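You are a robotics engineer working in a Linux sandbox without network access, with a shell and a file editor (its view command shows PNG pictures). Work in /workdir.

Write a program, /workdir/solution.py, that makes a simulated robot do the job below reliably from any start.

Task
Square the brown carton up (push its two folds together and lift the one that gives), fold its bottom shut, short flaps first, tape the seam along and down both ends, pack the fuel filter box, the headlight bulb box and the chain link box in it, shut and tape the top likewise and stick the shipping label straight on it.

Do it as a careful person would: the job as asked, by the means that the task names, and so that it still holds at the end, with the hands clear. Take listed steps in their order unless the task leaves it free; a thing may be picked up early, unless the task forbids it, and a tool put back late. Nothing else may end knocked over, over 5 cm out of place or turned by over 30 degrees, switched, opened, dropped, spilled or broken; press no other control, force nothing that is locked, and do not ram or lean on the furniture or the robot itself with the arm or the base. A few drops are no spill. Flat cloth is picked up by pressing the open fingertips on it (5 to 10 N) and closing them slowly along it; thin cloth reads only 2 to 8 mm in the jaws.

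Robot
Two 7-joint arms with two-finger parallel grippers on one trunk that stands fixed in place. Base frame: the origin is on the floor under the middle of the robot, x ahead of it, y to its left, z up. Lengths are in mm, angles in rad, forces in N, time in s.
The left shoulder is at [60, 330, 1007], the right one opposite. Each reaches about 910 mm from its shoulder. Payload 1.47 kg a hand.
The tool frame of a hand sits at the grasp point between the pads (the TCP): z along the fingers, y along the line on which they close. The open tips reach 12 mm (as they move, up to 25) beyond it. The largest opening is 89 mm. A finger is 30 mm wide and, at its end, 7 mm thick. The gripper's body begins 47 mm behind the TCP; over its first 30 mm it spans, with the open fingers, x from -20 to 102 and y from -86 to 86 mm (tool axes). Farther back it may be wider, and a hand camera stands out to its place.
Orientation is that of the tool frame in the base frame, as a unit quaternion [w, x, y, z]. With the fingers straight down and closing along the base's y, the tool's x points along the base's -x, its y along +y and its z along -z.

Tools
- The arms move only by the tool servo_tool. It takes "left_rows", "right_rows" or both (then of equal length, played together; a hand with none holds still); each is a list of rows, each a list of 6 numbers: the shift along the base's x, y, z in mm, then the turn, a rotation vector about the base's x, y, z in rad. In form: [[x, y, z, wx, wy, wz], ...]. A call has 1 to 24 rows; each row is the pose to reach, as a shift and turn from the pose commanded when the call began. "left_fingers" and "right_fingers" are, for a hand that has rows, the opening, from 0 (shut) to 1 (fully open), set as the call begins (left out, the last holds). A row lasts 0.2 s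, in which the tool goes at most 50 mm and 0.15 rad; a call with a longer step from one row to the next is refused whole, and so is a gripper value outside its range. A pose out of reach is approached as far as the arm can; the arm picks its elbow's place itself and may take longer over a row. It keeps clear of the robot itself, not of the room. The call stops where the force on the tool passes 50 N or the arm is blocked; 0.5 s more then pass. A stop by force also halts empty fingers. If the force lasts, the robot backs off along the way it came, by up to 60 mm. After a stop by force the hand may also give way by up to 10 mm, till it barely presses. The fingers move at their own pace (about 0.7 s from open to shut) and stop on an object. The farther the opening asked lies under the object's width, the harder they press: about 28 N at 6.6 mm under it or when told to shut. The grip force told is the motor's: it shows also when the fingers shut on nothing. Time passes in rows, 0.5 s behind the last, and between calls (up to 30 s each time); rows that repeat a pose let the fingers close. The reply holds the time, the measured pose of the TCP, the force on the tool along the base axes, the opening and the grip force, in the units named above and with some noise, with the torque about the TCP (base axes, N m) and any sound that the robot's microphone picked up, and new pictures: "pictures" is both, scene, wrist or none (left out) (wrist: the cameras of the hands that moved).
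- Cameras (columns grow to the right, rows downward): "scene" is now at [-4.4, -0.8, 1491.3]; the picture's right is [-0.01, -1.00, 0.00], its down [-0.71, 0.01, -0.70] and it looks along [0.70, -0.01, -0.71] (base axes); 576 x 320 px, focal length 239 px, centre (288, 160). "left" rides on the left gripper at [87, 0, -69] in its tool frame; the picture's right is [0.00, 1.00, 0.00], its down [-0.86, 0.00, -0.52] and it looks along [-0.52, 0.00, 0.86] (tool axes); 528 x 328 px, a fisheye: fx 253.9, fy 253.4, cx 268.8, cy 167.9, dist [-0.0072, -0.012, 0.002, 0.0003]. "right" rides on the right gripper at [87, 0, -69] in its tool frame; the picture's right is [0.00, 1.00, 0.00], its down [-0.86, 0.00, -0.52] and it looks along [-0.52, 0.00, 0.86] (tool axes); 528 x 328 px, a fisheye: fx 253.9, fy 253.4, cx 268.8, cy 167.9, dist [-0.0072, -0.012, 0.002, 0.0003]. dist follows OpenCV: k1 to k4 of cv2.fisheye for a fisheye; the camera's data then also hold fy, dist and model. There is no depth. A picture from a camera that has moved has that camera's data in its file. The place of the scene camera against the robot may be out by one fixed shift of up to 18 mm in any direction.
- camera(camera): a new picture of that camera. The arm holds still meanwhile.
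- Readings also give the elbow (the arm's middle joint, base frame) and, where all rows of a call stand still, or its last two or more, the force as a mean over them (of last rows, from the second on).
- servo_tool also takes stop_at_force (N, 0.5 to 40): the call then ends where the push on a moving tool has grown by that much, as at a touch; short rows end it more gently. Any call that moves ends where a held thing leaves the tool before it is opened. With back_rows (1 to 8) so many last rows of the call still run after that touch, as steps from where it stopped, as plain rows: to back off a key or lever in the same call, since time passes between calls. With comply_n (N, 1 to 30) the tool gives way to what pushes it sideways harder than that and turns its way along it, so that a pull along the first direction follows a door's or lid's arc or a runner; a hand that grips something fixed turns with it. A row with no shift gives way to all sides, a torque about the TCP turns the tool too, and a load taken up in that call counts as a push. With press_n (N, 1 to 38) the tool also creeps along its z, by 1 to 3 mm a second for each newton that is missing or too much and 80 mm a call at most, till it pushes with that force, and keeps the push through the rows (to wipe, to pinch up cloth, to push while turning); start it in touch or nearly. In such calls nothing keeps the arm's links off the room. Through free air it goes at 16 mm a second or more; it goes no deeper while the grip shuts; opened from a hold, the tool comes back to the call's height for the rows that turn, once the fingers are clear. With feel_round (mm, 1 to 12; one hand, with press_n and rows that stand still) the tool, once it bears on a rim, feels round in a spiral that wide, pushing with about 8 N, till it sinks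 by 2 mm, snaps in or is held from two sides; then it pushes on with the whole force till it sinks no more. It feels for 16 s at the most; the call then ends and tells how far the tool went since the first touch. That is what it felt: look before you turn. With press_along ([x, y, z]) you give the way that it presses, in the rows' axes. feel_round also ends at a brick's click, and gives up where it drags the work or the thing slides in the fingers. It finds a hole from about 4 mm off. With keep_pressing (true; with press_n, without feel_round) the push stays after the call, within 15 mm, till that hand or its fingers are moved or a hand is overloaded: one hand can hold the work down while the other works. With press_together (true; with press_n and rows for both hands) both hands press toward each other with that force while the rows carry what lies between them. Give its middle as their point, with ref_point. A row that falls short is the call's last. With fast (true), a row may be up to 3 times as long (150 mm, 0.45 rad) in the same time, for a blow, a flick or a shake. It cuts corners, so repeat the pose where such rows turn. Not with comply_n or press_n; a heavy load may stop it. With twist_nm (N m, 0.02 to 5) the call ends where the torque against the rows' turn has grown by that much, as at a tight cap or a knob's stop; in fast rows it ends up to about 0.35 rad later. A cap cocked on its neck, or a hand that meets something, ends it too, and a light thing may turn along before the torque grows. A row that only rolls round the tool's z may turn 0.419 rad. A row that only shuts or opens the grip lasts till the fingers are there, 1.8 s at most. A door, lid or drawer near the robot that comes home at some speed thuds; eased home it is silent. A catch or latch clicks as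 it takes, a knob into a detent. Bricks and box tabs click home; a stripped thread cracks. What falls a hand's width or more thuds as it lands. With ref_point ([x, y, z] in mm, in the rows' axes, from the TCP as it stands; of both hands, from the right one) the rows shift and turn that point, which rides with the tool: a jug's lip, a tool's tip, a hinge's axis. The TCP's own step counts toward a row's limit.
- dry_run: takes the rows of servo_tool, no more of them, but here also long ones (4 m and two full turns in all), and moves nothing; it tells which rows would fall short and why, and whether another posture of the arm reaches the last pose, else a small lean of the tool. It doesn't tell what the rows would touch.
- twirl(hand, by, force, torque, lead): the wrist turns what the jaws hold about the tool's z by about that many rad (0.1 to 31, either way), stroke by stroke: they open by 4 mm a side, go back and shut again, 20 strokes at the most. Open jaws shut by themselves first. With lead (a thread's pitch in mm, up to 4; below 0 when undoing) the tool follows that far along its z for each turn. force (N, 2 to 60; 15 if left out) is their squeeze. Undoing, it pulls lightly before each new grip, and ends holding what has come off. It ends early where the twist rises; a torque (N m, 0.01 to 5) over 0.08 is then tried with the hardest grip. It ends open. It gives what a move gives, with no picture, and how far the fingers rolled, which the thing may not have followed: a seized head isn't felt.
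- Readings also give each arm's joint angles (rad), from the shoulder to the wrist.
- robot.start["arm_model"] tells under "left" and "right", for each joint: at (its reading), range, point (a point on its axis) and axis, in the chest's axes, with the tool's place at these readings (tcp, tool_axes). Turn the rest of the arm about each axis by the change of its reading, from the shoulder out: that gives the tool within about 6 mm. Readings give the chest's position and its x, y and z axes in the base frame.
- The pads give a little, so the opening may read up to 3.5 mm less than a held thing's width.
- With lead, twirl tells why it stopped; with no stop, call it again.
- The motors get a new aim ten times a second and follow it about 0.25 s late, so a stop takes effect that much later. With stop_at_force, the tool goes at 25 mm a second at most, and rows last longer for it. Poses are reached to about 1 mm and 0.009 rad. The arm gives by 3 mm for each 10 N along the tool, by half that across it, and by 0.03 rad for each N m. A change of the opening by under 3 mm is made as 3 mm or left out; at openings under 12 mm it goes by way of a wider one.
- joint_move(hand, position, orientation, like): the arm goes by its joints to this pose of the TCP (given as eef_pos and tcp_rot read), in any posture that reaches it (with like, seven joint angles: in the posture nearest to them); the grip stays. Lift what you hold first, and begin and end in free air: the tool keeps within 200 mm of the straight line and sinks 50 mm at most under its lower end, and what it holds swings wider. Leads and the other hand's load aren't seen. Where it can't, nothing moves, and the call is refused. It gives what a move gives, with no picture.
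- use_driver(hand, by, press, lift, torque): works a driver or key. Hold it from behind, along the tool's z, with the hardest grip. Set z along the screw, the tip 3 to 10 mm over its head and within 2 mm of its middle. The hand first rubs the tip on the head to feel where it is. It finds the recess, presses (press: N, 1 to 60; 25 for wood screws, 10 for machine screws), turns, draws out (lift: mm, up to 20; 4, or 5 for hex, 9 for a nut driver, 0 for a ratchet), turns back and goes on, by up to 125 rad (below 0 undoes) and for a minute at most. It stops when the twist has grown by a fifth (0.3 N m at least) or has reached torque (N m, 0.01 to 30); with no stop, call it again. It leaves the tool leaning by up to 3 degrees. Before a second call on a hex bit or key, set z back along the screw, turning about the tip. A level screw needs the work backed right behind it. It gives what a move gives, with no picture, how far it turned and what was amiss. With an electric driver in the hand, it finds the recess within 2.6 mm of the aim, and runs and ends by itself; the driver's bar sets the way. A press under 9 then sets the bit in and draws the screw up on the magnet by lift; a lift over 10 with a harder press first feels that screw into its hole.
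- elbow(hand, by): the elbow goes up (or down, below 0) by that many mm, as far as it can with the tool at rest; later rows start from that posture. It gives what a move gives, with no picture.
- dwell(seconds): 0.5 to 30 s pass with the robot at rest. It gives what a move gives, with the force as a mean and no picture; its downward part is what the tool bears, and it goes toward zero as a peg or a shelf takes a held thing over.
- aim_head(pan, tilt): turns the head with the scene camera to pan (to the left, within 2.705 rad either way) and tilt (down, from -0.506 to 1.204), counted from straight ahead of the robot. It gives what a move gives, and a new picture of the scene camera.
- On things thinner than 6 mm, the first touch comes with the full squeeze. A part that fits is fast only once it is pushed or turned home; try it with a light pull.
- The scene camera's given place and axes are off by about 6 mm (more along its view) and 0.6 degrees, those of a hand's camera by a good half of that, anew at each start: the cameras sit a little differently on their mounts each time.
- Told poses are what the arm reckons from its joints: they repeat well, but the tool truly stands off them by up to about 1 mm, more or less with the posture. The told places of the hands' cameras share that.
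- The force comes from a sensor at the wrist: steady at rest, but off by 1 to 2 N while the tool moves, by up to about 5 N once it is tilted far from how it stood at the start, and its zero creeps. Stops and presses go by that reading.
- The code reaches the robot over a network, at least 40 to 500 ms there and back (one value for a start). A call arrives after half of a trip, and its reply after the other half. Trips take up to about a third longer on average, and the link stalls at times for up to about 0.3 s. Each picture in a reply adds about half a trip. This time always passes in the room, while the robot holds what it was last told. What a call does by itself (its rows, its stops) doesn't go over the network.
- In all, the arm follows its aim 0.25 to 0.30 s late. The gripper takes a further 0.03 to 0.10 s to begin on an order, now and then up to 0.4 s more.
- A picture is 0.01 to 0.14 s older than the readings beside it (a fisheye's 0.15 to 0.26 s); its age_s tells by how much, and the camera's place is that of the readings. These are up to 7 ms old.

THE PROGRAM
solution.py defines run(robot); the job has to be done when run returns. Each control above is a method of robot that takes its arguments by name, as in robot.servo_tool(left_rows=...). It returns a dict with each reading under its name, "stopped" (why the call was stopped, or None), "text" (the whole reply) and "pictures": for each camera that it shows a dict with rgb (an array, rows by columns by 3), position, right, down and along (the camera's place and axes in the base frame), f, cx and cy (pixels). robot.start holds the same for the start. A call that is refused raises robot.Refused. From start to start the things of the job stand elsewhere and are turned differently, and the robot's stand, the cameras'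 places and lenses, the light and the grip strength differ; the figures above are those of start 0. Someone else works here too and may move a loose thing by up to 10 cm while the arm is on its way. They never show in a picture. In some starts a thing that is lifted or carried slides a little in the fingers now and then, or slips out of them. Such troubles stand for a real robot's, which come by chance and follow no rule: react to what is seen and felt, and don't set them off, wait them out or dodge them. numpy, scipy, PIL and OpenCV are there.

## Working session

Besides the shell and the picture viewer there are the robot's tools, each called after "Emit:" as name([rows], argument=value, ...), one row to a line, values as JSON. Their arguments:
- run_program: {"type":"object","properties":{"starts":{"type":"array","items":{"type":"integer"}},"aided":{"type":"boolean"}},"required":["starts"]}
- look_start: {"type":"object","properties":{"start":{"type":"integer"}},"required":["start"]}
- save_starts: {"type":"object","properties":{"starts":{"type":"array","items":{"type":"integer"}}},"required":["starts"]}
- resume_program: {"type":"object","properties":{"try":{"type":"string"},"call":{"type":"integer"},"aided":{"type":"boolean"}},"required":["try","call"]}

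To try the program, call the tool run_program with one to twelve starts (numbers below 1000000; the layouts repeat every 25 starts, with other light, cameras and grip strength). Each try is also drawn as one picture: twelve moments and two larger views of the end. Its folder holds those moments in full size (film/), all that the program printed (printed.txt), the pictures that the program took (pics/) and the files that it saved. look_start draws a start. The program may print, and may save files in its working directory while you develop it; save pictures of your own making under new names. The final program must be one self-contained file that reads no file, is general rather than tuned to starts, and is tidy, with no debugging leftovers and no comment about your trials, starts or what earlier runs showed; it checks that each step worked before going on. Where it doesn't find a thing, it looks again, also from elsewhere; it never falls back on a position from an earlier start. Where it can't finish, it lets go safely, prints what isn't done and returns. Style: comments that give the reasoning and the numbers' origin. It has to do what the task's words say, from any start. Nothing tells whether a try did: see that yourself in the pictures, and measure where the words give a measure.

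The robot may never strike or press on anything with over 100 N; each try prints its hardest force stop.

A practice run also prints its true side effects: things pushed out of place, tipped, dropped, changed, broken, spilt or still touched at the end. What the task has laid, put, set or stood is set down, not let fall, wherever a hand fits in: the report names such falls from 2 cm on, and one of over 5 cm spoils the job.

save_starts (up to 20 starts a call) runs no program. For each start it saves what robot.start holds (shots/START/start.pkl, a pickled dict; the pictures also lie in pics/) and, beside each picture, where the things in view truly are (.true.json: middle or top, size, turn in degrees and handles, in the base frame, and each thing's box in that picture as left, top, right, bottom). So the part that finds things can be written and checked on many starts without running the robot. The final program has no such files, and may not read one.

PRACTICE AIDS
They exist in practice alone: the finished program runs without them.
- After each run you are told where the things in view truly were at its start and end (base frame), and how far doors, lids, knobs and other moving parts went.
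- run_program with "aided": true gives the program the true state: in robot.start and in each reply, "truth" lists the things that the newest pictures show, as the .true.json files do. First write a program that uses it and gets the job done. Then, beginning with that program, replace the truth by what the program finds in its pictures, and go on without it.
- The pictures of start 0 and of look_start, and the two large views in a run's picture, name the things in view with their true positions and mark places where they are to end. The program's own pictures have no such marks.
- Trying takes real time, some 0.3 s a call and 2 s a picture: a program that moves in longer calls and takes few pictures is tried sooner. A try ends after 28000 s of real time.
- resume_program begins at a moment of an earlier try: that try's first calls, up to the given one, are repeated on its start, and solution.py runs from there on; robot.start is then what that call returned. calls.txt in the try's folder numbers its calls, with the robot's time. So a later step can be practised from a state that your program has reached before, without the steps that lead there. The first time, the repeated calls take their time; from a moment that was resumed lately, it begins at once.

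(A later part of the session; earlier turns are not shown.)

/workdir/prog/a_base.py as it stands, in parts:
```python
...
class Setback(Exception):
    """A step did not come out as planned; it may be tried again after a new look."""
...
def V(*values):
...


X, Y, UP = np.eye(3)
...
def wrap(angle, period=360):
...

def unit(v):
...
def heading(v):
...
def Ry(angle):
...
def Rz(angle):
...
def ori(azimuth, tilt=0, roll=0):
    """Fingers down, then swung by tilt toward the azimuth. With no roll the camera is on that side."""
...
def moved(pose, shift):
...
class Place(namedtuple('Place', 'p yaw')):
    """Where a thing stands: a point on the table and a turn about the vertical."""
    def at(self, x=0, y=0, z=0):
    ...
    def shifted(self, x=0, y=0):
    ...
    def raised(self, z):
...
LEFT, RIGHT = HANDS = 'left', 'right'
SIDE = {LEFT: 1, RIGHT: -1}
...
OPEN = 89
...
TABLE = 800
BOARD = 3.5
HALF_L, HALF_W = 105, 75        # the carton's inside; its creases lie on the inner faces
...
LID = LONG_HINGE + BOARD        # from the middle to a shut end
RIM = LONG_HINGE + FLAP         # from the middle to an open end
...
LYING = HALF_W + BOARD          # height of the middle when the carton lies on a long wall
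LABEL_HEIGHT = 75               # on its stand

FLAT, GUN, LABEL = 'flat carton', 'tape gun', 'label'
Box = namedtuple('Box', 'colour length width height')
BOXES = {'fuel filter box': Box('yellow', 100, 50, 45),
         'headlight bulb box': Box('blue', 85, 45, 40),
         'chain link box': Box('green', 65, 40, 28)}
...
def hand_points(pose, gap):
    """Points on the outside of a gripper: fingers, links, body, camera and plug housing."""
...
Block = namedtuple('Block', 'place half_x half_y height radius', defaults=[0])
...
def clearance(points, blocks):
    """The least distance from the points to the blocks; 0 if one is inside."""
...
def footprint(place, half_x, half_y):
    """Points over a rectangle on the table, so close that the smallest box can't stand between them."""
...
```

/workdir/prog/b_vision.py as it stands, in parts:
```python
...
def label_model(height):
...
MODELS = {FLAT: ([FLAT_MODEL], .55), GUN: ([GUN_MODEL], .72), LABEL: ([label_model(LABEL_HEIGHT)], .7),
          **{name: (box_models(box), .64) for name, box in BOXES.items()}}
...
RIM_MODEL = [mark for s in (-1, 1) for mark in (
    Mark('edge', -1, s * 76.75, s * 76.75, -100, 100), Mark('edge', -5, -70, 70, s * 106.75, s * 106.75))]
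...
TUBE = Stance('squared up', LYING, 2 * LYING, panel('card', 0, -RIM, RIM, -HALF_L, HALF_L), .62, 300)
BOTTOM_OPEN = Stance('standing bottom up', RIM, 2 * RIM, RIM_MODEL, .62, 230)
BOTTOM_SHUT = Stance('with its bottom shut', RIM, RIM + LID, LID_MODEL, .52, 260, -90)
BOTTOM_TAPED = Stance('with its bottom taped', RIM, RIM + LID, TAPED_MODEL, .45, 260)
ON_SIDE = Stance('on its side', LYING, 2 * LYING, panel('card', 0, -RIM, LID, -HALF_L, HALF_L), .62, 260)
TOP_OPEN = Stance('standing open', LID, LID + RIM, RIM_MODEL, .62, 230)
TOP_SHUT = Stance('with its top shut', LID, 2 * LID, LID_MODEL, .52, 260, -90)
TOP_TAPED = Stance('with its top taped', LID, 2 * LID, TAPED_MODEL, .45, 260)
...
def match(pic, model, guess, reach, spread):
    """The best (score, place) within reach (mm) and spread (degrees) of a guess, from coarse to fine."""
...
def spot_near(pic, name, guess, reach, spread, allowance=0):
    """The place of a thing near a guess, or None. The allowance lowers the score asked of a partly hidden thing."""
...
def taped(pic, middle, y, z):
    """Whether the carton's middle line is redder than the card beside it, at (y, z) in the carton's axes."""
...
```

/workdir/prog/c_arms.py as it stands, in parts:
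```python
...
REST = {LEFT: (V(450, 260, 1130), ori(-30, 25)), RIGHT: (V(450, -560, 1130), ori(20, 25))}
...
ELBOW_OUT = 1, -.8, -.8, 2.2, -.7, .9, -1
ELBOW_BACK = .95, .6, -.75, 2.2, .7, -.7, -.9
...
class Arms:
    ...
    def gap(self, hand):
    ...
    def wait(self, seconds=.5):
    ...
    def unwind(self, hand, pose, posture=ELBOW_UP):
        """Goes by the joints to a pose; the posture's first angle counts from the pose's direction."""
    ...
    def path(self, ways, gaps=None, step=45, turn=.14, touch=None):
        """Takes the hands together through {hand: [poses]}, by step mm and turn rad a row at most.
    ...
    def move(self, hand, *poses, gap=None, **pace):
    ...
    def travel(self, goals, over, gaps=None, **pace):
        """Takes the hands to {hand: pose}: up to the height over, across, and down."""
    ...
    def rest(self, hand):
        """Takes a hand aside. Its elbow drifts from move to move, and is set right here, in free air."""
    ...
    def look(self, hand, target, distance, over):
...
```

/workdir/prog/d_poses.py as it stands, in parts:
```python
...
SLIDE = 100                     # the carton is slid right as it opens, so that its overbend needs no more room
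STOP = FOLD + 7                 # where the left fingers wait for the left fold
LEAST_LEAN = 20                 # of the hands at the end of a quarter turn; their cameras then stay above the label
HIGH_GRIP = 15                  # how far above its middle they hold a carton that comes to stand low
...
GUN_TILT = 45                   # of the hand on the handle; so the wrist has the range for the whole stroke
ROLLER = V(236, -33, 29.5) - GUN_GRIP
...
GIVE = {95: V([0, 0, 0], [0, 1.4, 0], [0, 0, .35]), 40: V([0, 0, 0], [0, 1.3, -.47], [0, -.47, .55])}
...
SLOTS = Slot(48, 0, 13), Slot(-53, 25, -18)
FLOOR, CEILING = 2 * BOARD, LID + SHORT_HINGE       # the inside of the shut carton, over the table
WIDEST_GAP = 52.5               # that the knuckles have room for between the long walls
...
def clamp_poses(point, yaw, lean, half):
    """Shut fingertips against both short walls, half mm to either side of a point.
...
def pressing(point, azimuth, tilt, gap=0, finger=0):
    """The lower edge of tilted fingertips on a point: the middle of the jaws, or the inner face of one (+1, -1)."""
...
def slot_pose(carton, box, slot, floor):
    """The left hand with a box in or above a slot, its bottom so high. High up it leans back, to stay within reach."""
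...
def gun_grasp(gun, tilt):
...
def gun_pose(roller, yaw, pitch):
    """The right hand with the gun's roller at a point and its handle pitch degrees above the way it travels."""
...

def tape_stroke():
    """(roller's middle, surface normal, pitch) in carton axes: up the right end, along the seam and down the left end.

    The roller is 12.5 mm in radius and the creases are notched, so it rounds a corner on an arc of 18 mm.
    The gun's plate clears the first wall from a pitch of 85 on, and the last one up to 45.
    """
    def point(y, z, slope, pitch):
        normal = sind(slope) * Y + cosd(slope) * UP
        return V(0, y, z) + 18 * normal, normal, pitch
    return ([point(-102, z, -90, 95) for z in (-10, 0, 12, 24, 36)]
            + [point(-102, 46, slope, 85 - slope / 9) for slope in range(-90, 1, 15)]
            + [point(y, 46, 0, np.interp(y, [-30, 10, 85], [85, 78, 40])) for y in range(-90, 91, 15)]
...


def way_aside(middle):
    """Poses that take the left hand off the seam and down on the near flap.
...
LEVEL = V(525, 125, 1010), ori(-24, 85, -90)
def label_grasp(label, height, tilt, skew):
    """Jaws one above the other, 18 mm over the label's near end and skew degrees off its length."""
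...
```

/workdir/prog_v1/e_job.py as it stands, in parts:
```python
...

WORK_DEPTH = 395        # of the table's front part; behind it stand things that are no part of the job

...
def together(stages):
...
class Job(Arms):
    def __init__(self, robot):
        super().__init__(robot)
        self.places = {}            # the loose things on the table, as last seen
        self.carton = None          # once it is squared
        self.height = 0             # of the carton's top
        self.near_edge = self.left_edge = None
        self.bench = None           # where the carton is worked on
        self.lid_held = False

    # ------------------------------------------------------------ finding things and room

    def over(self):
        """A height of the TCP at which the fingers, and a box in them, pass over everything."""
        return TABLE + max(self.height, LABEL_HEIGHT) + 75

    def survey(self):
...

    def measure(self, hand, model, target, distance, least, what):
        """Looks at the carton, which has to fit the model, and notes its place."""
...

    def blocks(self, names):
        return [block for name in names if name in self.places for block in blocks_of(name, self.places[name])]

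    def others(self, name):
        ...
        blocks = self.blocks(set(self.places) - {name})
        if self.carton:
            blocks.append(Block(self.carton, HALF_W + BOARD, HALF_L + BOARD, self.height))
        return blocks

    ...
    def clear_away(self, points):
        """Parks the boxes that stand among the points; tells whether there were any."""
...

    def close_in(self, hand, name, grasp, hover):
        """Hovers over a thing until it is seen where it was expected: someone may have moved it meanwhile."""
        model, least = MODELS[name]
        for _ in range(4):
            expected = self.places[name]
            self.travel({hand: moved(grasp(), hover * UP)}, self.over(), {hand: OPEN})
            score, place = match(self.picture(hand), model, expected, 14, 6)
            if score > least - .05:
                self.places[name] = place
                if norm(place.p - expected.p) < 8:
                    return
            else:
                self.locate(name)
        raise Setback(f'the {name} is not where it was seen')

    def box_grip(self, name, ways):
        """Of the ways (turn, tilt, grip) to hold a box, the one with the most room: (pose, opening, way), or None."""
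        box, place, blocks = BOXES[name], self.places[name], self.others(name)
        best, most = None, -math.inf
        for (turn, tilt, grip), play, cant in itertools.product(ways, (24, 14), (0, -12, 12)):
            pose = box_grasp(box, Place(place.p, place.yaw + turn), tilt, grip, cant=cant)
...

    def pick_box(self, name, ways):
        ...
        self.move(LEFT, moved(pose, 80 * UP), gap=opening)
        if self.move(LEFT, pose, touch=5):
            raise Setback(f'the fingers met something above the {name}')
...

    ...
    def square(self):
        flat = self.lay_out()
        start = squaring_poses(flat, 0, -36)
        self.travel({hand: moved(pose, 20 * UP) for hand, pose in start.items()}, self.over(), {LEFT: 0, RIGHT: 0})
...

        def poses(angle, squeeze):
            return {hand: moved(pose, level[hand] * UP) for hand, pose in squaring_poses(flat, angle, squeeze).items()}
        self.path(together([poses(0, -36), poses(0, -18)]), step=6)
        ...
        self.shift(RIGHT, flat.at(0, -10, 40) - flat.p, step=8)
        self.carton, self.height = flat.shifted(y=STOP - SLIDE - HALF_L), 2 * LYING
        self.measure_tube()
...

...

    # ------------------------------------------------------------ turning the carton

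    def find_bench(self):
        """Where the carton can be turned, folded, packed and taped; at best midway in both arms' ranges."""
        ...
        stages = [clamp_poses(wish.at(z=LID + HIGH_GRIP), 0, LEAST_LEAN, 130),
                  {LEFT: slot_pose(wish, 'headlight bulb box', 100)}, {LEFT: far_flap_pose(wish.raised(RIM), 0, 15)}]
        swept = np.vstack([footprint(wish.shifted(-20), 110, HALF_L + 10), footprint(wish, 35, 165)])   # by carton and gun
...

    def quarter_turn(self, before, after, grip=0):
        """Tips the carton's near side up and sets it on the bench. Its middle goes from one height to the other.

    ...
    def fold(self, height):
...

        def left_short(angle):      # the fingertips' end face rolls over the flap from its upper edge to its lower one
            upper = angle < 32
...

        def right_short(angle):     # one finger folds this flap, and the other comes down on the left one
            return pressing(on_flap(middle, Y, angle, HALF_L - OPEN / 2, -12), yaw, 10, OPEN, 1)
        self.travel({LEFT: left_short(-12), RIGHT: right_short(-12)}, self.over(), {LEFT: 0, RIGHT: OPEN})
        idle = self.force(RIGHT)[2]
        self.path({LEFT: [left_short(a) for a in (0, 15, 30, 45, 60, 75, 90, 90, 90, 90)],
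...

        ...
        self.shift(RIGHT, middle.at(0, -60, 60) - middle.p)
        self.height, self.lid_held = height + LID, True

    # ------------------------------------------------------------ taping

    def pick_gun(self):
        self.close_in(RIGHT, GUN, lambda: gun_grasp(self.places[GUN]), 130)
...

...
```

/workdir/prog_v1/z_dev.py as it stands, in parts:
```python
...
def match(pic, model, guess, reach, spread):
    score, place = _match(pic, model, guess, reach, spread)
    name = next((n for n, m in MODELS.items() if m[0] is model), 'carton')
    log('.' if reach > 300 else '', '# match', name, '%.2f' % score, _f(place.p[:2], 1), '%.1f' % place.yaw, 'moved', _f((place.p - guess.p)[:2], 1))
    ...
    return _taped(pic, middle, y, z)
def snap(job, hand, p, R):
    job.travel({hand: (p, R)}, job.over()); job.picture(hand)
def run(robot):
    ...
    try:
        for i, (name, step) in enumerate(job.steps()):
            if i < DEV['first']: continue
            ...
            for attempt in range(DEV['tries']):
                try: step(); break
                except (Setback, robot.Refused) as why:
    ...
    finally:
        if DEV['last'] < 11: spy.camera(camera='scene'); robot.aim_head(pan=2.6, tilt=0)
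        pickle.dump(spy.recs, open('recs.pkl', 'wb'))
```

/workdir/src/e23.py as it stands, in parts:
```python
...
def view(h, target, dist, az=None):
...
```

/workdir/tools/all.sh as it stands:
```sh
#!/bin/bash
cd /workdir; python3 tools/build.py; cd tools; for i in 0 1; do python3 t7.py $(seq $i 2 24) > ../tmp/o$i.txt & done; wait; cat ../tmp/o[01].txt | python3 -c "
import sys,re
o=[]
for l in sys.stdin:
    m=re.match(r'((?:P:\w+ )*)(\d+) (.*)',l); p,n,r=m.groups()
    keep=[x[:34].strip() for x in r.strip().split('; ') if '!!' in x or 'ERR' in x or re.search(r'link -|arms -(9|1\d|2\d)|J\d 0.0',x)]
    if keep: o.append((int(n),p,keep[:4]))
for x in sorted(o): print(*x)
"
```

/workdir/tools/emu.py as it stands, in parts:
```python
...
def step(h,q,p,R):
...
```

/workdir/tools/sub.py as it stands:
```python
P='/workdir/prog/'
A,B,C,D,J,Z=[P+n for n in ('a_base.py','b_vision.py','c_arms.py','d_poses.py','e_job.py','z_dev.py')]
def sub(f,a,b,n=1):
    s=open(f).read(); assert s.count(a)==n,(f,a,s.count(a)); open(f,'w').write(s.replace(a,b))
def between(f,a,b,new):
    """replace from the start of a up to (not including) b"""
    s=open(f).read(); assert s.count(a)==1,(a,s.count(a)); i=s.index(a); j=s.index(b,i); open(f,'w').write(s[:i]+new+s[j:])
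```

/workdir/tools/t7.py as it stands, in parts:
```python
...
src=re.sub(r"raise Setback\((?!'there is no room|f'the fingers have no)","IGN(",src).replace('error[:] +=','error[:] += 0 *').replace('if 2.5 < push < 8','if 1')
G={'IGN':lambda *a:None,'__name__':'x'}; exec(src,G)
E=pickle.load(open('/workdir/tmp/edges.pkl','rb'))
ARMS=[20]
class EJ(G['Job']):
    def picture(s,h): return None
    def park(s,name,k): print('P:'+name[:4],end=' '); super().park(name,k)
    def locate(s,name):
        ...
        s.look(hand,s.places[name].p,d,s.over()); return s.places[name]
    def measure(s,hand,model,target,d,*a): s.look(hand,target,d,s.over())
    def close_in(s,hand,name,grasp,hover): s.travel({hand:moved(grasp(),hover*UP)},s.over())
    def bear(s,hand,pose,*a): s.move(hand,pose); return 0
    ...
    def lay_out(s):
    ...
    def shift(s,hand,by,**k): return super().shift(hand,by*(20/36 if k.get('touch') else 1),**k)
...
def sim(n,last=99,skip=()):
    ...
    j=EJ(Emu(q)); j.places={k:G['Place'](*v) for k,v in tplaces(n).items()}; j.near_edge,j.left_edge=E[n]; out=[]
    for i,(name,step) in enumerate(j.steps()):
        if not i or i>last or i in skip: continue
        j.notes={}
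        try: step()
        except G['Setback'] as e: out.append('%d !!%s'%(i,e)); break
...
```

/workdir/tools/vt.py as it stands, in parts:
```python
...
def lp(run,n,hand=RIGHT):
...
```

```bash
cd /workdir && cat > tools/ed2.py <<'EOF'
from sub import *
sub(J,"FLAT, GUN, LABEL = 'flat carton', 'tape gun', 'label'\n\n","")
between(J,"        self.carton = None          # once","    # ------------------------------------------------------------ finding things",'''        self.near_edge = self.left_edge = None
        self.carton = self.stance = None        # once it is squared
        self.bench = None           # where the carton is worked on
        self.hold = None            # where the left hand holds the shut flaps down: 'seam' or 'aside'
        self.gun_home = None        # where the tape gun belongs, until it is seen there again
        self.label_skew = None      # how the label lies in the left jaws, while it does

''')
sub(J,"max(self.height, LABEL_HEIGHT) + 75","(self.stance.top if self.stance else LABEL_HEIGHT) + 75")
between(J,"    def measure(self","    def blocks(",'''    def measure(self, *stances):
        """Looks at the carton, from two places if need be. Notes where it is and which of the stances it fits best."""
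        if not self.hold:
            self.rest(LEFT)
        for aside, farther in ((0, 0), (-60, 70)):
            target = self.carton.at(0, self.stance.aside + aside, self.stance.top)
            pic = self.look(RIGHT, target, self.stance.distance + farther, self.over())
            for reach, spread in ((25, 8), (125, 40)):
                fits = [(*match(pic, stance.model, self.carton.raised(stance.top), reach, spread), stance) for stance in stances]
                score, place, stance = max(fits, key=lambda fit: fit[0] - fit[2].least)
                if score > stance.least:
                    self.carton, self.stance = place.raised(-stance.top), stance
                    return pic
        raise Setback(f'the carton is not seen {stances[0].name}')

''')
sub(J,"""        if self.carton:
            blocks.append(Block(self.carton, HALF_W + BOARD, HALF_L + BOARD, self.height))""","""        if self.stance:
            blocks.append(Block(self.carton, RIM if self.stance is TUBE else LYING, HALF_L + BOARD, self.stance.top))""")
between(J,"    def close_in(","    def box_grip(",'''    def close_in(self, hand, name, grasp, hover):
        """Hovers over a thing until it is seen where it was expected: someone may have moved it meanwhile."""
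        for _ in range(4):
            expected = self.places[name]
            self.travel({hand: moved(grasp(), hover * UP)}, self.over(), {hand: OPEN})
            place = spot_near(self.picture(hand), name, expected, 14, 6, .05)
            self.places[name] = place or self.locate(name)
            if place and norm(place.p - expected.p) < 8:
                return
        raise Setback(f'the {name} is not where it was seen')

    def reach_down(self, hand, name, pose):
        """Lowers the open jaws round a thing, and sees that it is still there."""
        if self.move(hand, pose, touch=5) and self.pose(hand)[0][2] > pose[0][2] + 4:
            raise Setback(f'the fingers met something above the {name}')
        place = spot_near(self.picture(hand), name, self.places[name], 14, 6, .15)
        if not place or norm(place.p - self.places[name].p) > 7:
            raise Setback(f'the {name} is no longer between the fingers')

''')
between(J,"        if self.move(LEFT, pose, touch=5):","    def park(",'''        self.reach_down(LEFT, name, pose)
        box = BOXES[name]
        self.take(LEFT, name, [box.length] if way[0] % 180 else [box.width, box.height])
        return way

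    def take(self, hand, name, widths):
        """Shuts the jaws and lifts; their gap has to be one of the thing's widths, less what the pads give."""
        self.grip(hand, 0)
        if all(abs(self.gap(hand) + 1.5 - width) > 4 for width in widths):
            self.grip(hand, min(widths[0] + 20, OPEN))
            raise Setback(f'the jaws missed the {name}')
        self.holding[hand] = self.aim[hand]
        self.shift(hand, 80 * UP, step=15)

    def set_down(self, hand, pose, gap, deeper=8):
        """Lowers the held thing till it is borne, and opens the jaws. It may have slid down in them."""
        self.wait()
        borne = self.move(hand, moved(pose, 10 * UP), touch=4) or self.move(hand, moved(pose, -deeper * UP), step=2, touch=3)
        if not borne or self.pose(hand)[0][2] - pose[0][2] > 18:
            raise Setback('the load does not come to rest where it should')
        self.holding[hand] = None
        self.grip(hand, min(gap, OPEN))

    def put_back(self, hand):
        """Returns the held thing, if any, to where it was taken from."""
        pose = self.holding[hand]
        if pose:
            self.travel({hand: moved(pose, 40 * UP)}, self.over() if hand == LEFT else pose[0][2] + 80, step=30, turn=.1)
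            self.set_down(hand, pose, self.gap(hand) + (12 if hand == LEFT else 35))
            self.shift(hand, 80 * UP)

''')
between(J,"        self.carton, self.height = flat.shifted","    # ------------------------------------------------------------ turning the carton",'''        self.carton, self.stance = flat.shifted(y=STOP - SLIDE - HALF_L), TUBE
        self.measure(TUBE)
        del self.places[FLAT]

''')
sub(J,"""        flat = self.lay_out()
""","""        self.stance = None
        flat = self.lay_out()
""")
sub(J,"""        def poses(angle, squeeze):
            return {hand: moved(pose, level""","""        self.picture(LEFT), self.picture(RIGHT)

        def poses(angle, squeeze):
            return {hand: moved(pose, level""")
sub(J,"slot_pose(wish, 'headlight bulb box', 100)","slot_pose(wish, BOXES['headlight bulb box'], SLOTS[1], 107)")
between(J,"    def quarter_turn(","        def left_short(",'''    def quarter_turn(self, before, after):
        """Tips the carton's near side up and sets it on the bench, from one stance to the next.

        The right hand leans back at first and forward at last, as evenly as the things under its camera allow.
        """
        self.measure(before, after)
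        if self.stance is after:
            return
        grip = HIGH_GRIP if after is TOP_OPEN else 0

        def poses(place, height, lean, half):
            return clamp_poses(place.at(*height * UP + Ry(lean - last) @ UP * grip), place.yaw, lean, half)
        wide, tight = 130, 100          # 8 mm of squeeze a side make 10 N
        high = 200                      # the corners swing 147 mm wide
        for last in range(40, LEAST_LEAN - 1, -5):
            if clearance(hand_points(poses(self.bench, after.middle, last, wide)[RIGHT], 0), self.blocks(self.places)) > 12:
                break
        first = last - 96               # the carton lags a little
        self.travel(poses(self.carton, before.top + 15, -20, wide + 10), TABLE + before.top + 50, {LEFT: 0, RIGHT: 0})
        self.descend(poses(self.carton, before.middle, -20, wide))
        self.path(together([poses(self.carton, before.middle, first, wide)]), step=25)
        idle = self.force(LEFT)
        self.path(together([poses(self.carton, before.middle, first, tight)]), step=5)
        self.path(together([poses(self.carton, high, first, tight)]
                           + [poses(self.bench, high, lean, tight) for lean in range(first, last + 1, 16)]
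                           + [poses(self.bench, after.middle + 12, last, tight)]), step=18, turn=.1)
        if norm(self.force(LEFT) - idle) > 4:       # it has come along
            self.carton, self.stance = self.bench, after
        self.path(together([poses(self.bench, after.middle, last, tight)]), step=3)
        self.path(together([poses(self.bench, after.middle, last, wide)]), step=6)
        for hand in HANDS:
            self.rest(hand)
        self.measure(after)

    def descend(self, poses):
        """Lowers both hands beside the carton, gently, in case it has been moved."""
        if self.path(together([poses]), touch=6):
            raise Setback('a hand met something on its way down beside the carton')

    def stand_up(self):
        self.bench, needed = self.find_bench()
        self.clear_away(needed)
        self.quarter_turn(TUBE, BOTTOM_OPEN)

    # ------------------------------------------------------------ folding

    def shut(self, before, after):
        if not self.hold:
            self.measure(before)
            self.fold(self.carton.raised(before.middle))
            self.stance, self.hold = after, 'seam'
        self.measure(after)

    def fold(self, middle):
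        """Folds the carton's upper four flaps; the left hand then holds them.

        A flap takes 4 N and the carton weighs 1 N, so every push is balanced by the other hand or comes from above.
        Flaps spring half way back, so each is held until the next one covers it.
        """
        yaw = middle.yaw

''')
sub(J,"""        self.travel({LEFT: left_short(-12), RIGHT: right_short(-12)}, self.over(), {LEFT: 0, RIGHT: OPEN})
""","""        start = {LEFT: left_short(-12), RIGHT: right_short(-12)}
        self.travel({hand: moved(pose, 45 * UP) for hand, pose in start.items()}, self.over(), {LEFT: 0, RIGHT: OPEN})
        self.descend(start)
""")
sub(J,"        self.height, self.lid_held = height + LID, True\n","")
s=open(J).read(); s=s[:s.index("    def pick_gun(")]+'''    def pick_gun(self, tilt):
        self.rest(RIGHT)
        self.close_in(RIGHT, GUN, lambda: gun_grasp(self.places[GUN], tilt), 130)
        pose = gun_grasp(self.places[GUN], tilt)
        self.move(RIGHT, moved(pose, 60 * UP), gap=60)
        self.reach_down(RIGHT, GUN, pose)
        self.gun_home = self.gun_home or self.places[GUN]
        self.take(RIGHT, GUN, [23])

    def tidy_gun(self):
        """Sees that the gun is back in its place. If it has slipped out it is fetched, from straight above."""
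        for _ in range(3):
            if not self.gun_home:
                return
            gun, home = self.locate(GUN), self.gun_home
            if norm(gun.p - home.p) < 20 and abs(wrap(gun.yaw - home.yaw)) < 8:
                self.gun_home = None
            else:
                self.pick_gun(0)
                self.holding[RIGHT] = gun_grasp(home, 0)
                self.put_back(RIGHT)
        raise Setback('the tape gun is not in its place')

    def hold_aside(self, middle):
        """Puts the left hand beside the seam, where it keeps the carton from tipping under the roller."""
        *way, hold = way_aside(middle)
        if self.hold:
            self.shift(LEFT, middle.at(0, 10, 35) - middle.p, step=15)
            self.shift(LEFT, -60 * X)
        self.hold = None
        self.move(LEFT, *way, gap=0)
        self.unwind(LEFT, way[-1], ELBOW_BACK)
        self.move(LEFT, moved(hold, 12 * UP))
        self.bear(LEFT, hold, 15)
        self.hold = 'aside'

    def release_lid(self):
        hold, self.hold = self.hold, None
        if hold == 'aside':
            self.move(LEFT, *way_aside(self.carton.raised(self.stance.middle))[::-1])

    def tape(self, after):
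        self.tidy_gun()
        if not self.hold:       # a second strip, over one that fell short
            self.measure(after)
            self.hold_aside(self.carton.raised(after.middle))
        middle = self.carton.raised(after.middle)
        self.pick_gun(GUN_TILT)
        self.keep_bearing(LEFT)         # a touch of either hand makes both give way
        # Half a turn of the wrist points the gun down. Midway the elbow is set so that the wrist has the range for it.
        lifted, midway = self.aim[RIGHT], (self.carton.at(0, -310, 265), ori(0, GUN_TILT, -90))
        self.picture(RIGHT)
        self.move(RIGHT, midway, step=30, turn=.1)
        self.unwind(RIGHT, midway, ELBOW_OUT)
        try:
            self.run_tape(middle)
        finally:
            with contextlib.suppress(Setback):      # a gun lost on the way back is fetched later
                if self.holding[RIGHT]:
                    self.picture(RIGHT)
                    self.lift_gun_off(middle)
                    self.move(RIGHT, (middle.at(0, -280, 290), midway[1]), step=30, turn=.1)
                    self.unwind(RIGHT, self.aim[RIGHT])
                    self.move(RIGHT, midway, lifted, step=30, turn=.1)
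        self.let_go()
        self.release_lid()
        self.stance = after
        self.check_tape()

    def run_tape(self, middle):
        """Rolls the tape on by feel, and cuts it."""
        # What the gun's own weight does to the force and to the arm, at both ends of its range of pitch.
        yaw, idle, sag = middle.yaw, {}, {}
        for pitch, pose in ((40, (self.aim[RIGHT][0], gun_pose(middle.p, yaw, 40)[1])),
                            (95, gun_pose(middle.at(0, -150, -10), yaw, 95))):
            self.move(RIGHT, pose, step=30, turn=.1)
            self.wait()
            idle[pitch], sag[pitch] = self.force(RIGHT), self.pose(RIGHT)[0] - pose[0]
        self.picture(RIGHT)
        error = -8 * Y              # of the carton's and the roller's places, as felt so far; at first on the safe side

        def roll_to(point, normal, pitch):
            """Tape takes hold from 4 N on. On the walls the lever is long, and much more would pry the jaws open."""
            newtons = 5.3 + 2.2 * normal[2]
            part = (pitch - 40) / 55
            give = part * GIVE[95] + (1 - part) * GIVE[40]
            for _ in range(10):
                roller = middle.at(*point + error - newtons * give @ normal) - part * sag[95] - (1 - part) * sag[40]
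                self.move(RIGHT, gun_pose(roller, yaw, pitch), step=4, turn=.06)
                force = (self.force(RIGHT) - part * idle[95] - (1 - part) * idle[40]) @ Rz(yaw) * (Y + UP)
                felt = unit(force + normal)
                excess = force @ felt - newtons
                error[:] += np.clip(.7 * excess * (felt @ give @ felt), -3, 3) * felt
                if force @ felt > 4.4 and excess < 4:
                    return
            raise Setback('the roller lost the carton')

        self.heard = ''
        for point, normal, pitch in tape_stroke():
            roll_to(point, normal, pitch)
            if point[1] == -30 and self.hold == 'seam':     # from here on the tape holds the flaps
                if 'rip' not in self.heard:
                    raise Setback('no tape is heard coming off the roll')
                self.hold_aside(middle)
                roll_to(point, normal, pitch)
        for pitch in (46, 52, 56):  # raising the handle brings the blade to the tape
            self.move(RIGHT, gun_pose(middle.at(*point + error - 5 * normal) - sag[40], yaw, pitch), turn=.05)
            if 'snap' in self.heard:
                return

    def lift_gun_off(self, middle):
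        """Takes the roller from anywhere on its stroke to above the carton's right end."""
        y, z, pitch = roller_place(middle, self.aim[RIGHT])
        y, z = np.clip(1.17 * y, -150, 140), z + 30
        self.move(RIGHT, *(gun_pose(middle.at(0, y, height), middle.yaw, max(pitch, 55)) for height in (z, 100)), step=12)
        self.move(RIGHT, gun_pose(middle.at(0, -100, 110), middle.yaw, 60), step=30, turn=.1)

    def check_tape(self):
        """Looks at the seam from above and from both ends, as glare hides the tape in any one view."""
        pics = [self.measure(self.stance)]
        middle, tails = self.carton.raised(self.stance.middle), []
        for hand in (RIGHT, LEFT):
            pics.append(self.look(hand, middle.at(0, SIDE[hand] * 290), 250, self.over()))
            tails += [taped(pics[-1], middle, SIDE[hand] * (HALF_L + BOARD), z) for z in (36, 18)]
        seam = [any(taped(pic, middle, y, LID) for pic in pics) for y in range(-90, 91, 30)]
        if not all(seam + tails):
            raise Setback('the tape does not run along the seam and down both ends')

    # ------------------------------------------------------------ packing

    def contents(self):
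        """For each slot, the boxes that are seen in it."""
        pic = self.measure(TOP_OPEN)
        return {slot: [name for name, box in BOXES.items() if colour_area(
            pic, box.colour, self.carton.shifted(y=slot.y).raised(50), (HALF_W - 5, 45)) > 250] for slot in SLOTS}

    def pack(self, name):
        """Puts a box on the floor of the carton if there is room, or else on what is there."""
        box, contents = BOXES[name], self.contents()
        if not any(name in names for names in contents.values()):      # as it may, after slipping from the fingers
            floors = {slot: FLOOR + sum(BOXES[other].height for other in contents[slot]) for slot in SLOTS}
            slot = min(SLOTS, key=lambda slot: (floors[slot] > FLOOR, floors[slot] + box.height > CEILING))
            ways = [(turn, slot.tilt, slot.grip) for turn in (0, 180)]
            if not self.box_grip(name, ways):
                self.park(name, footprint(self.carton, HALF_W, HALF_L))
            self.pick_box(name, ways)
            above = [slot_pose(self.carton, box, slot, floor) for floor in (205, 190, 145, 100)]
            self.travel({LEFT: above[0]}, self.over(), step=30)
            self.picture(LEFT)
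            if self.move(LEFT, *above[1:], touch=6):
                raise Setback(f'the {name} met the carton')
            self.set_down(LEFT, slot_pose(self.carton, box, slot, floors[slot]), min(self.gap(LEFT) + 6, WIDEST_GAP), floors[slot] + 1)
            self.shift(LEFT, 30 * UP, step=8)
            self.move(LEFT, *above[::-1], gap=30, step=20)
            if not any(name in names for names in self.contents().values()):
                raise Setback(f'the {name} is not seen in the carton')
        del self.places[name]

    # ------------------------------------------------------------ labelling

    def pick_label(self):
        self.rest(RIGHT)
        label = self.locate(LABEL)
        self.places[LABEL] = Place(label.p, wrap(label.yaw, 180))
        skew = min(22 - self.places[LABEL].yaw, 0)      # pointing farther left, the wrist would be over the carton
        self.travel({LEFT: (LEVEL[0], REST[LEFT][1])}, self.over())
        self.unwind(LEFT, self.aim[LEFT])
        self.move(LEFT, (LEVEL[0], LEVEL[1] @ Rz(90)), LEVEL)
        self.close_in(LEFT, LABEL, lambda: label_grasp(self.places[LABEL].shifted(-35), LABEL_HEIGHT, 62, skew), 90)
        label = self.places[LABEL]
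        self.move(LEFT, label_grasp(label.shifted(-35), LABEL_HEIGHT - 6, 62, skew), gap=30, step=20)
        # The slanting jaws rise before they shut, or they would lever the label against its stand.
        self.move(LEFT, *(label_grasp(label, LABEL_HEIGHT + z, 62, skew) for z in (-4, 7)), step=8)
        self.grip(LEFT, 0)
        self.move(LEFT, label_grasp(label, LABEL_HEIGHT + 40, 75, skew), step=4)
        self.shift(LEFT, 100 * UP, step=20)
        if spot_near(self.picture(LEFT), LABEL, label, 14, 6):
            raise Setback('the label is still on its stand')
        self.label_skew = skew

    def stick_label(self):
        """The label's far end droops and lands first. Its near end sticks to the lower finger, so the right hand
        pins it to the carton while the left one slides off.
        """
        self.measure(TOP_TAPED)
        if self.label_skew is None:
            self.pick_label()
        target, top, skew = Place(self.carton.p, self.carton.yaw - 90), TOP_TAPED.top, self.label_skew
        self.move(LEFT, LEVEL, label_grasp(target, top + 110, 70, skew), step=25, turn=.1)
        self.move(LEFT, label_grasp(target, top + 70, 70, skew), step=20)

        def pat(y, above):
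            return pressing(self.carton.at(0, y, top + above), self.carton.yaw + 90, 35, 30)
        self.travel({RIGHT: pat(-110, 40)}, self.over(), {RIGHT: 30})
        if colour_area(self.picture(RIGHT), 'white', self.carton.shifted(y=-25).raised(top + 45), (30, 15)) < 700:
            self.label_skew = None
            raise Setback('the label is not in the fingers')
        self.move(LEFT, label_grasp(target, top + 14, 70, skew), step=6)
        self.move(RIGHT, pat(-30, 25))
        self.move(RIGHT, pat(-30, -7), step=8)
        self.move(LEFT, label_grasp(target, top + 18, 70, skew), gap=13)
        self.label_skew = None
        self.move(LEFT, label_grasp(target.shifted(-36), top + 18, 70, skew), step=6)
        self.move(LEFT, label_grasp(target.shifted(-70), top + 80, 70, skew + 20), LEVEL)
        self.move(RIGHT, pat(-30, 8), *(pat(y, above) for y in (5, 45) for above in (8, -6, 8)), pat(0, 60), step=15)
        self.move(RIGHT, pat(-80, 100))
        score, place = match(self.picture(RIGHT), label_model(top), target, 35, 15)
        if score < MODELS[LABEL][1] or abs(wrap(place.yaw - target.yaw)) > 5:
            raise Setback('the label is not seen lying straight on the carton')

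    # ------------------------------------------------------------ the whole

    def let_go(self):
        """Frees the hands without dropping or dragging anything; only a hand that holds the flaps down stays."""
        for hand in (RIGHT,) if self.hold else (RIGHT, LEFT):
            for action in (self.put_back, self.rest):
                with contextlib.suppress(Setback, self.robot.Refused):
                    action(hand)

    def steps(self):
        return [('find the things', self.survey),
                ('square the carton up', self.square),
                ('stand it bottom up', self.stand_up),
                ('fold the bottom shut', self.shut, BOTTOM_OPEN, BOTTOM_SHUT),
                ('tape the bottom', self.tape, BOTTOM_TAPED),
                ('lay the tape gun aside', self.tidy_gun),
                ('lay the carton on its side', self.quarter_turn, BOTTOM_TAPED, ON_SIDE),
                ('stand it on its bottom', self.quarter_turn, ON_SIDE, TOP_OPEN),
                *((f'pack the {name}', self.pack, name) for name in BOXES),
                ('fold the top shut', self.shut, TOP_OPEN, TOP_SHUT),
                ('tape the top', self.tape, TOP_TAPED),
                ('stick the label on', self.stick_label),
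                ('leave the tape gun in its place', self.tidy_gun)]


def run(robot):
    job = Job(robot)
    steps = job.steps()
    for number, (name, step, *arguments) in enumerate(steps):
        for _ in range(TRIES):
            try:
                step(*arguments)
                break
            except (Setback, robot.Refused) as why:
                print(f'Could not {name}: {why}')
                job.let_go()
        else:
            with contextlib.suppress(Setback):
                job.release_lid()
            job.let_go()
            print('Not done: ' + '; '.join(step[0] for step in steps[number:]))
            return
    print('The carton is packed, taped and labelled.')
'''
open(J,'w').write(s)
sub(J,"WORK_DEPTH = 395 ","TRIES = 4               # for each step\nWORK_DEPTH = 395 ")
# ---- harness
sub(Z,"for i, (name, step) in enumerate","for i, (name, step, *args) in enumerate")
sub(Z,"try: step(); break","try: step(*args); break")
sub(Z,"m[0] is model), 'carton')","any(x is model for x in m[0])), None) or next((s.name for s in (TUBE, TOP_OPEN, TOP_SHUT, TOP_TAPED, ON_SIDE) if s.model is model), '?') + ' z%.0f' % (guess.p[2] - TABLE)")
sub(Z,"DEV['last'] < 11","DEV['last'] < 13")
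sub(Z,"def snap(",'''_area = colour_area
def colour_area(pic, colour, *a):
    v = _area(pic, colour, *a); print(colour, v, file=_log, end=' area\\n' if colour in ('green', 'white') else ' '); return v
def snap(''')
EOF
cd tools && python3 ed2.py && cat >> /workdir/tools/ed3.py <<'EOF'
from sub import *
sub(D,"def tape_stroke():",'''def roller_place(middle, pose):
    """The converse of gun_pose: the roller's y and z in the carton's axes, and the pitch."""
    axes = Rz(-middle.yaw) @ pose[1] @ ori(0, GUN_TILT).T
    _, y, z = Rz(-middle.yaw) @ (pose[0] - middle.p) + axes @ ROLLER
    return y, z, heading(-axes[1:, 0])


def tape_stroke():''')
T='/workdir/tools/t7.py'
sub(T,"def measure(s,hand,model,target,d,*a): s.look(hand,target,d,s.over())","""def measure(s,*st):
        if st[0] is not s.stance and len(st)==1 and s.bench: s.carton=s.bench
        s.stance=st[0]
        if not s.hold: s.rest(LEFT)
        s.look(RIGHT,s.carton.at(0,s.stance.aside,s.stance.top),s.stance.distance,s.over())
    def reach_down(s,hand,name,pose): s.move(hand,pose)
    def keep_bearing(s,h): pass
    def contents(s):
        s.measure(G['TOP_OPEN']); a,b,c=BOXES
        return {G['SLOTS'][0]:[n for n in (a,c) if n not in s.places],G['SLOTS'][1]:[n for n in (b,) if n not in s.places]}""")
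sub(T,"G={'IGN':lambda *a:None,'__name__':'x'}; exec(src,G)","G={'IGN':lambda *a:None,'__name__':'x'}; exec(src,G)\nG.update(spot_near=lambda *a:None,colour_area=lambda *a:9999,match=lambda p,m,g,*a:(1,g))")
sub(T,"for i,(name,step) in","for i,(name,step,*args) in"); sub(T,"try: step()","try: step(*args)")
EOF
python3 ed3.py && time ./all.sh
```

```text
real	1m4.374s
user	2m7.143s
sys	0m0.139s
```

```bash
cd /workdir && head -3 tmp/o0.txt | cut -c1-900; cd tools; cat > t12.py <<'EOF'
from vt import *
for n in (186,210,234,258):
    pic,T,r=lp('049',n); s,pl=match(pic,RIM_MODEL,Place(V(507,-180,800+TOP_OPEN.top),0),25,8); c=pl.raised(-TOP_OPEN.top)
    print(n,'%.2f'%s,[[colour_area(pic,b.colour,c.shifted(y=sl.y).raised(50),(70,45)) for b in BOXES.values()] for sl in SLOTS], ['%s %.2f'%(st.name,match(pic,st.model,c.raised(st.top),25,8)[0]-st.least) for st in (ON_SIDE,TOP_OPEN)])
c=Place(V(511.4,-180.7,800),2.4)
pic,T,r=lp('051',396,LEFT); print(match(pic,label_model(75),Place(V(622,40,800),0),14,6))
pic,T,r=lp('051',401); print(colour_area(pic,'white',c.shifted(y=-25).raised(103+45),(30,15)))
pic,T,r=lp('051',411); print(match(pic,label_model(103),Place(c.p,c.yaw-90),35,15))
EOF
python3 t12.py
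```

```text
0 3:fold:1112 arms 16 13,15; 3:fold:1134 arms -4.4 13,13; 3:fold:1135 arms -4.5 13,13; 4:hold_aside:1171 arms 9.3 13,13; 4:hold_aside:1173 arms 13 13,13; 11:fold:1112 arms 16 13,15; 11:fold:1134 arms -4.5 13,13; 11:fold:1135 arms -4.5 13,13; 12:hold_aside:1171 arms 9.2 13,13; 12:hold_aside:1173 arms 13 13,13
2 3:fold:1112 arms 16 13,15; 3:fold:1134 arms -4.3 13,13; 3:fold:1135 arms -4.3 13,13; 4:hold_aside:1171 arms 8.1 13,13; 4:hold_aside:1173 arms 14 13,13; 11:fold:1112 arms 16 13,15; 11:fold:1134 arms -4.3 13,13; 11:fold:1135 arms -4.3 13,13; 12:hold_aside:1171 arms 8.1 13,13; 12:hold_aside:1173 arms 14 13,13
P:chai 4 3:fold:1112 arms 16 13,15; 3:fold:1134 arms -4.3 13,13; 3:fold:1135 arms -4.3 13,13; 4:hold_aside:1171 arms 8.1 13,13; 4:hold_aside:1173 arms 14 13,13; 11:fold:1112 arms 16 13,15; 11:fold:1134 arms -4.3 13,13; 11:fold:1135 arms -4.3 13,13; 12:hold_aside:1171 arms 8.1 13,13; 12:hold_aside:1173 arms 14 13,13; 13:stick_label:1343 lJ6 0.28 
186 0.77 [[np.int64(0), np.int64(0), np.int64(0)], [np.int64(0), np.int64(0), np.int64(0)]] ['on its side -0.01', 'standing open 0.15']
210 0.75 [[np.int64(2960), np.int64(0), np.int64(0)], [np.int64(0), np.int64(0), np.int64(0)]] ['on its side -0.05', 'standing open 0.13']
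234 0.75 [[np.int64(3004), np.int64(0), np.int64(0)], [np.int64(0), np.int64(2184), np.int64(0)]] ['on its side -0.06', 'standing open 0.13']
258 0.75 [[np.int64(520), np.int64(0), np.int64(2420)], [np.int64(0), np.int64(2192), np.int64(0)]] ['on its side -0.06', 'standing open 0.13']
(np.float64(0.3732289805922047), Place(p=array([614. ,  59.3, 800. ]), yaw=np.float64(-6.5337292427199145)))
2084
(np.float64(0.8698471328179065), Place(p=array([ 510.2, -176.2,  800. ]), yaw=np.float64(-87.0974054428677)))
```

```bash
cd /workdir && python3 tools/build.py 0 12 tries=3
```

```text
(no output)
```

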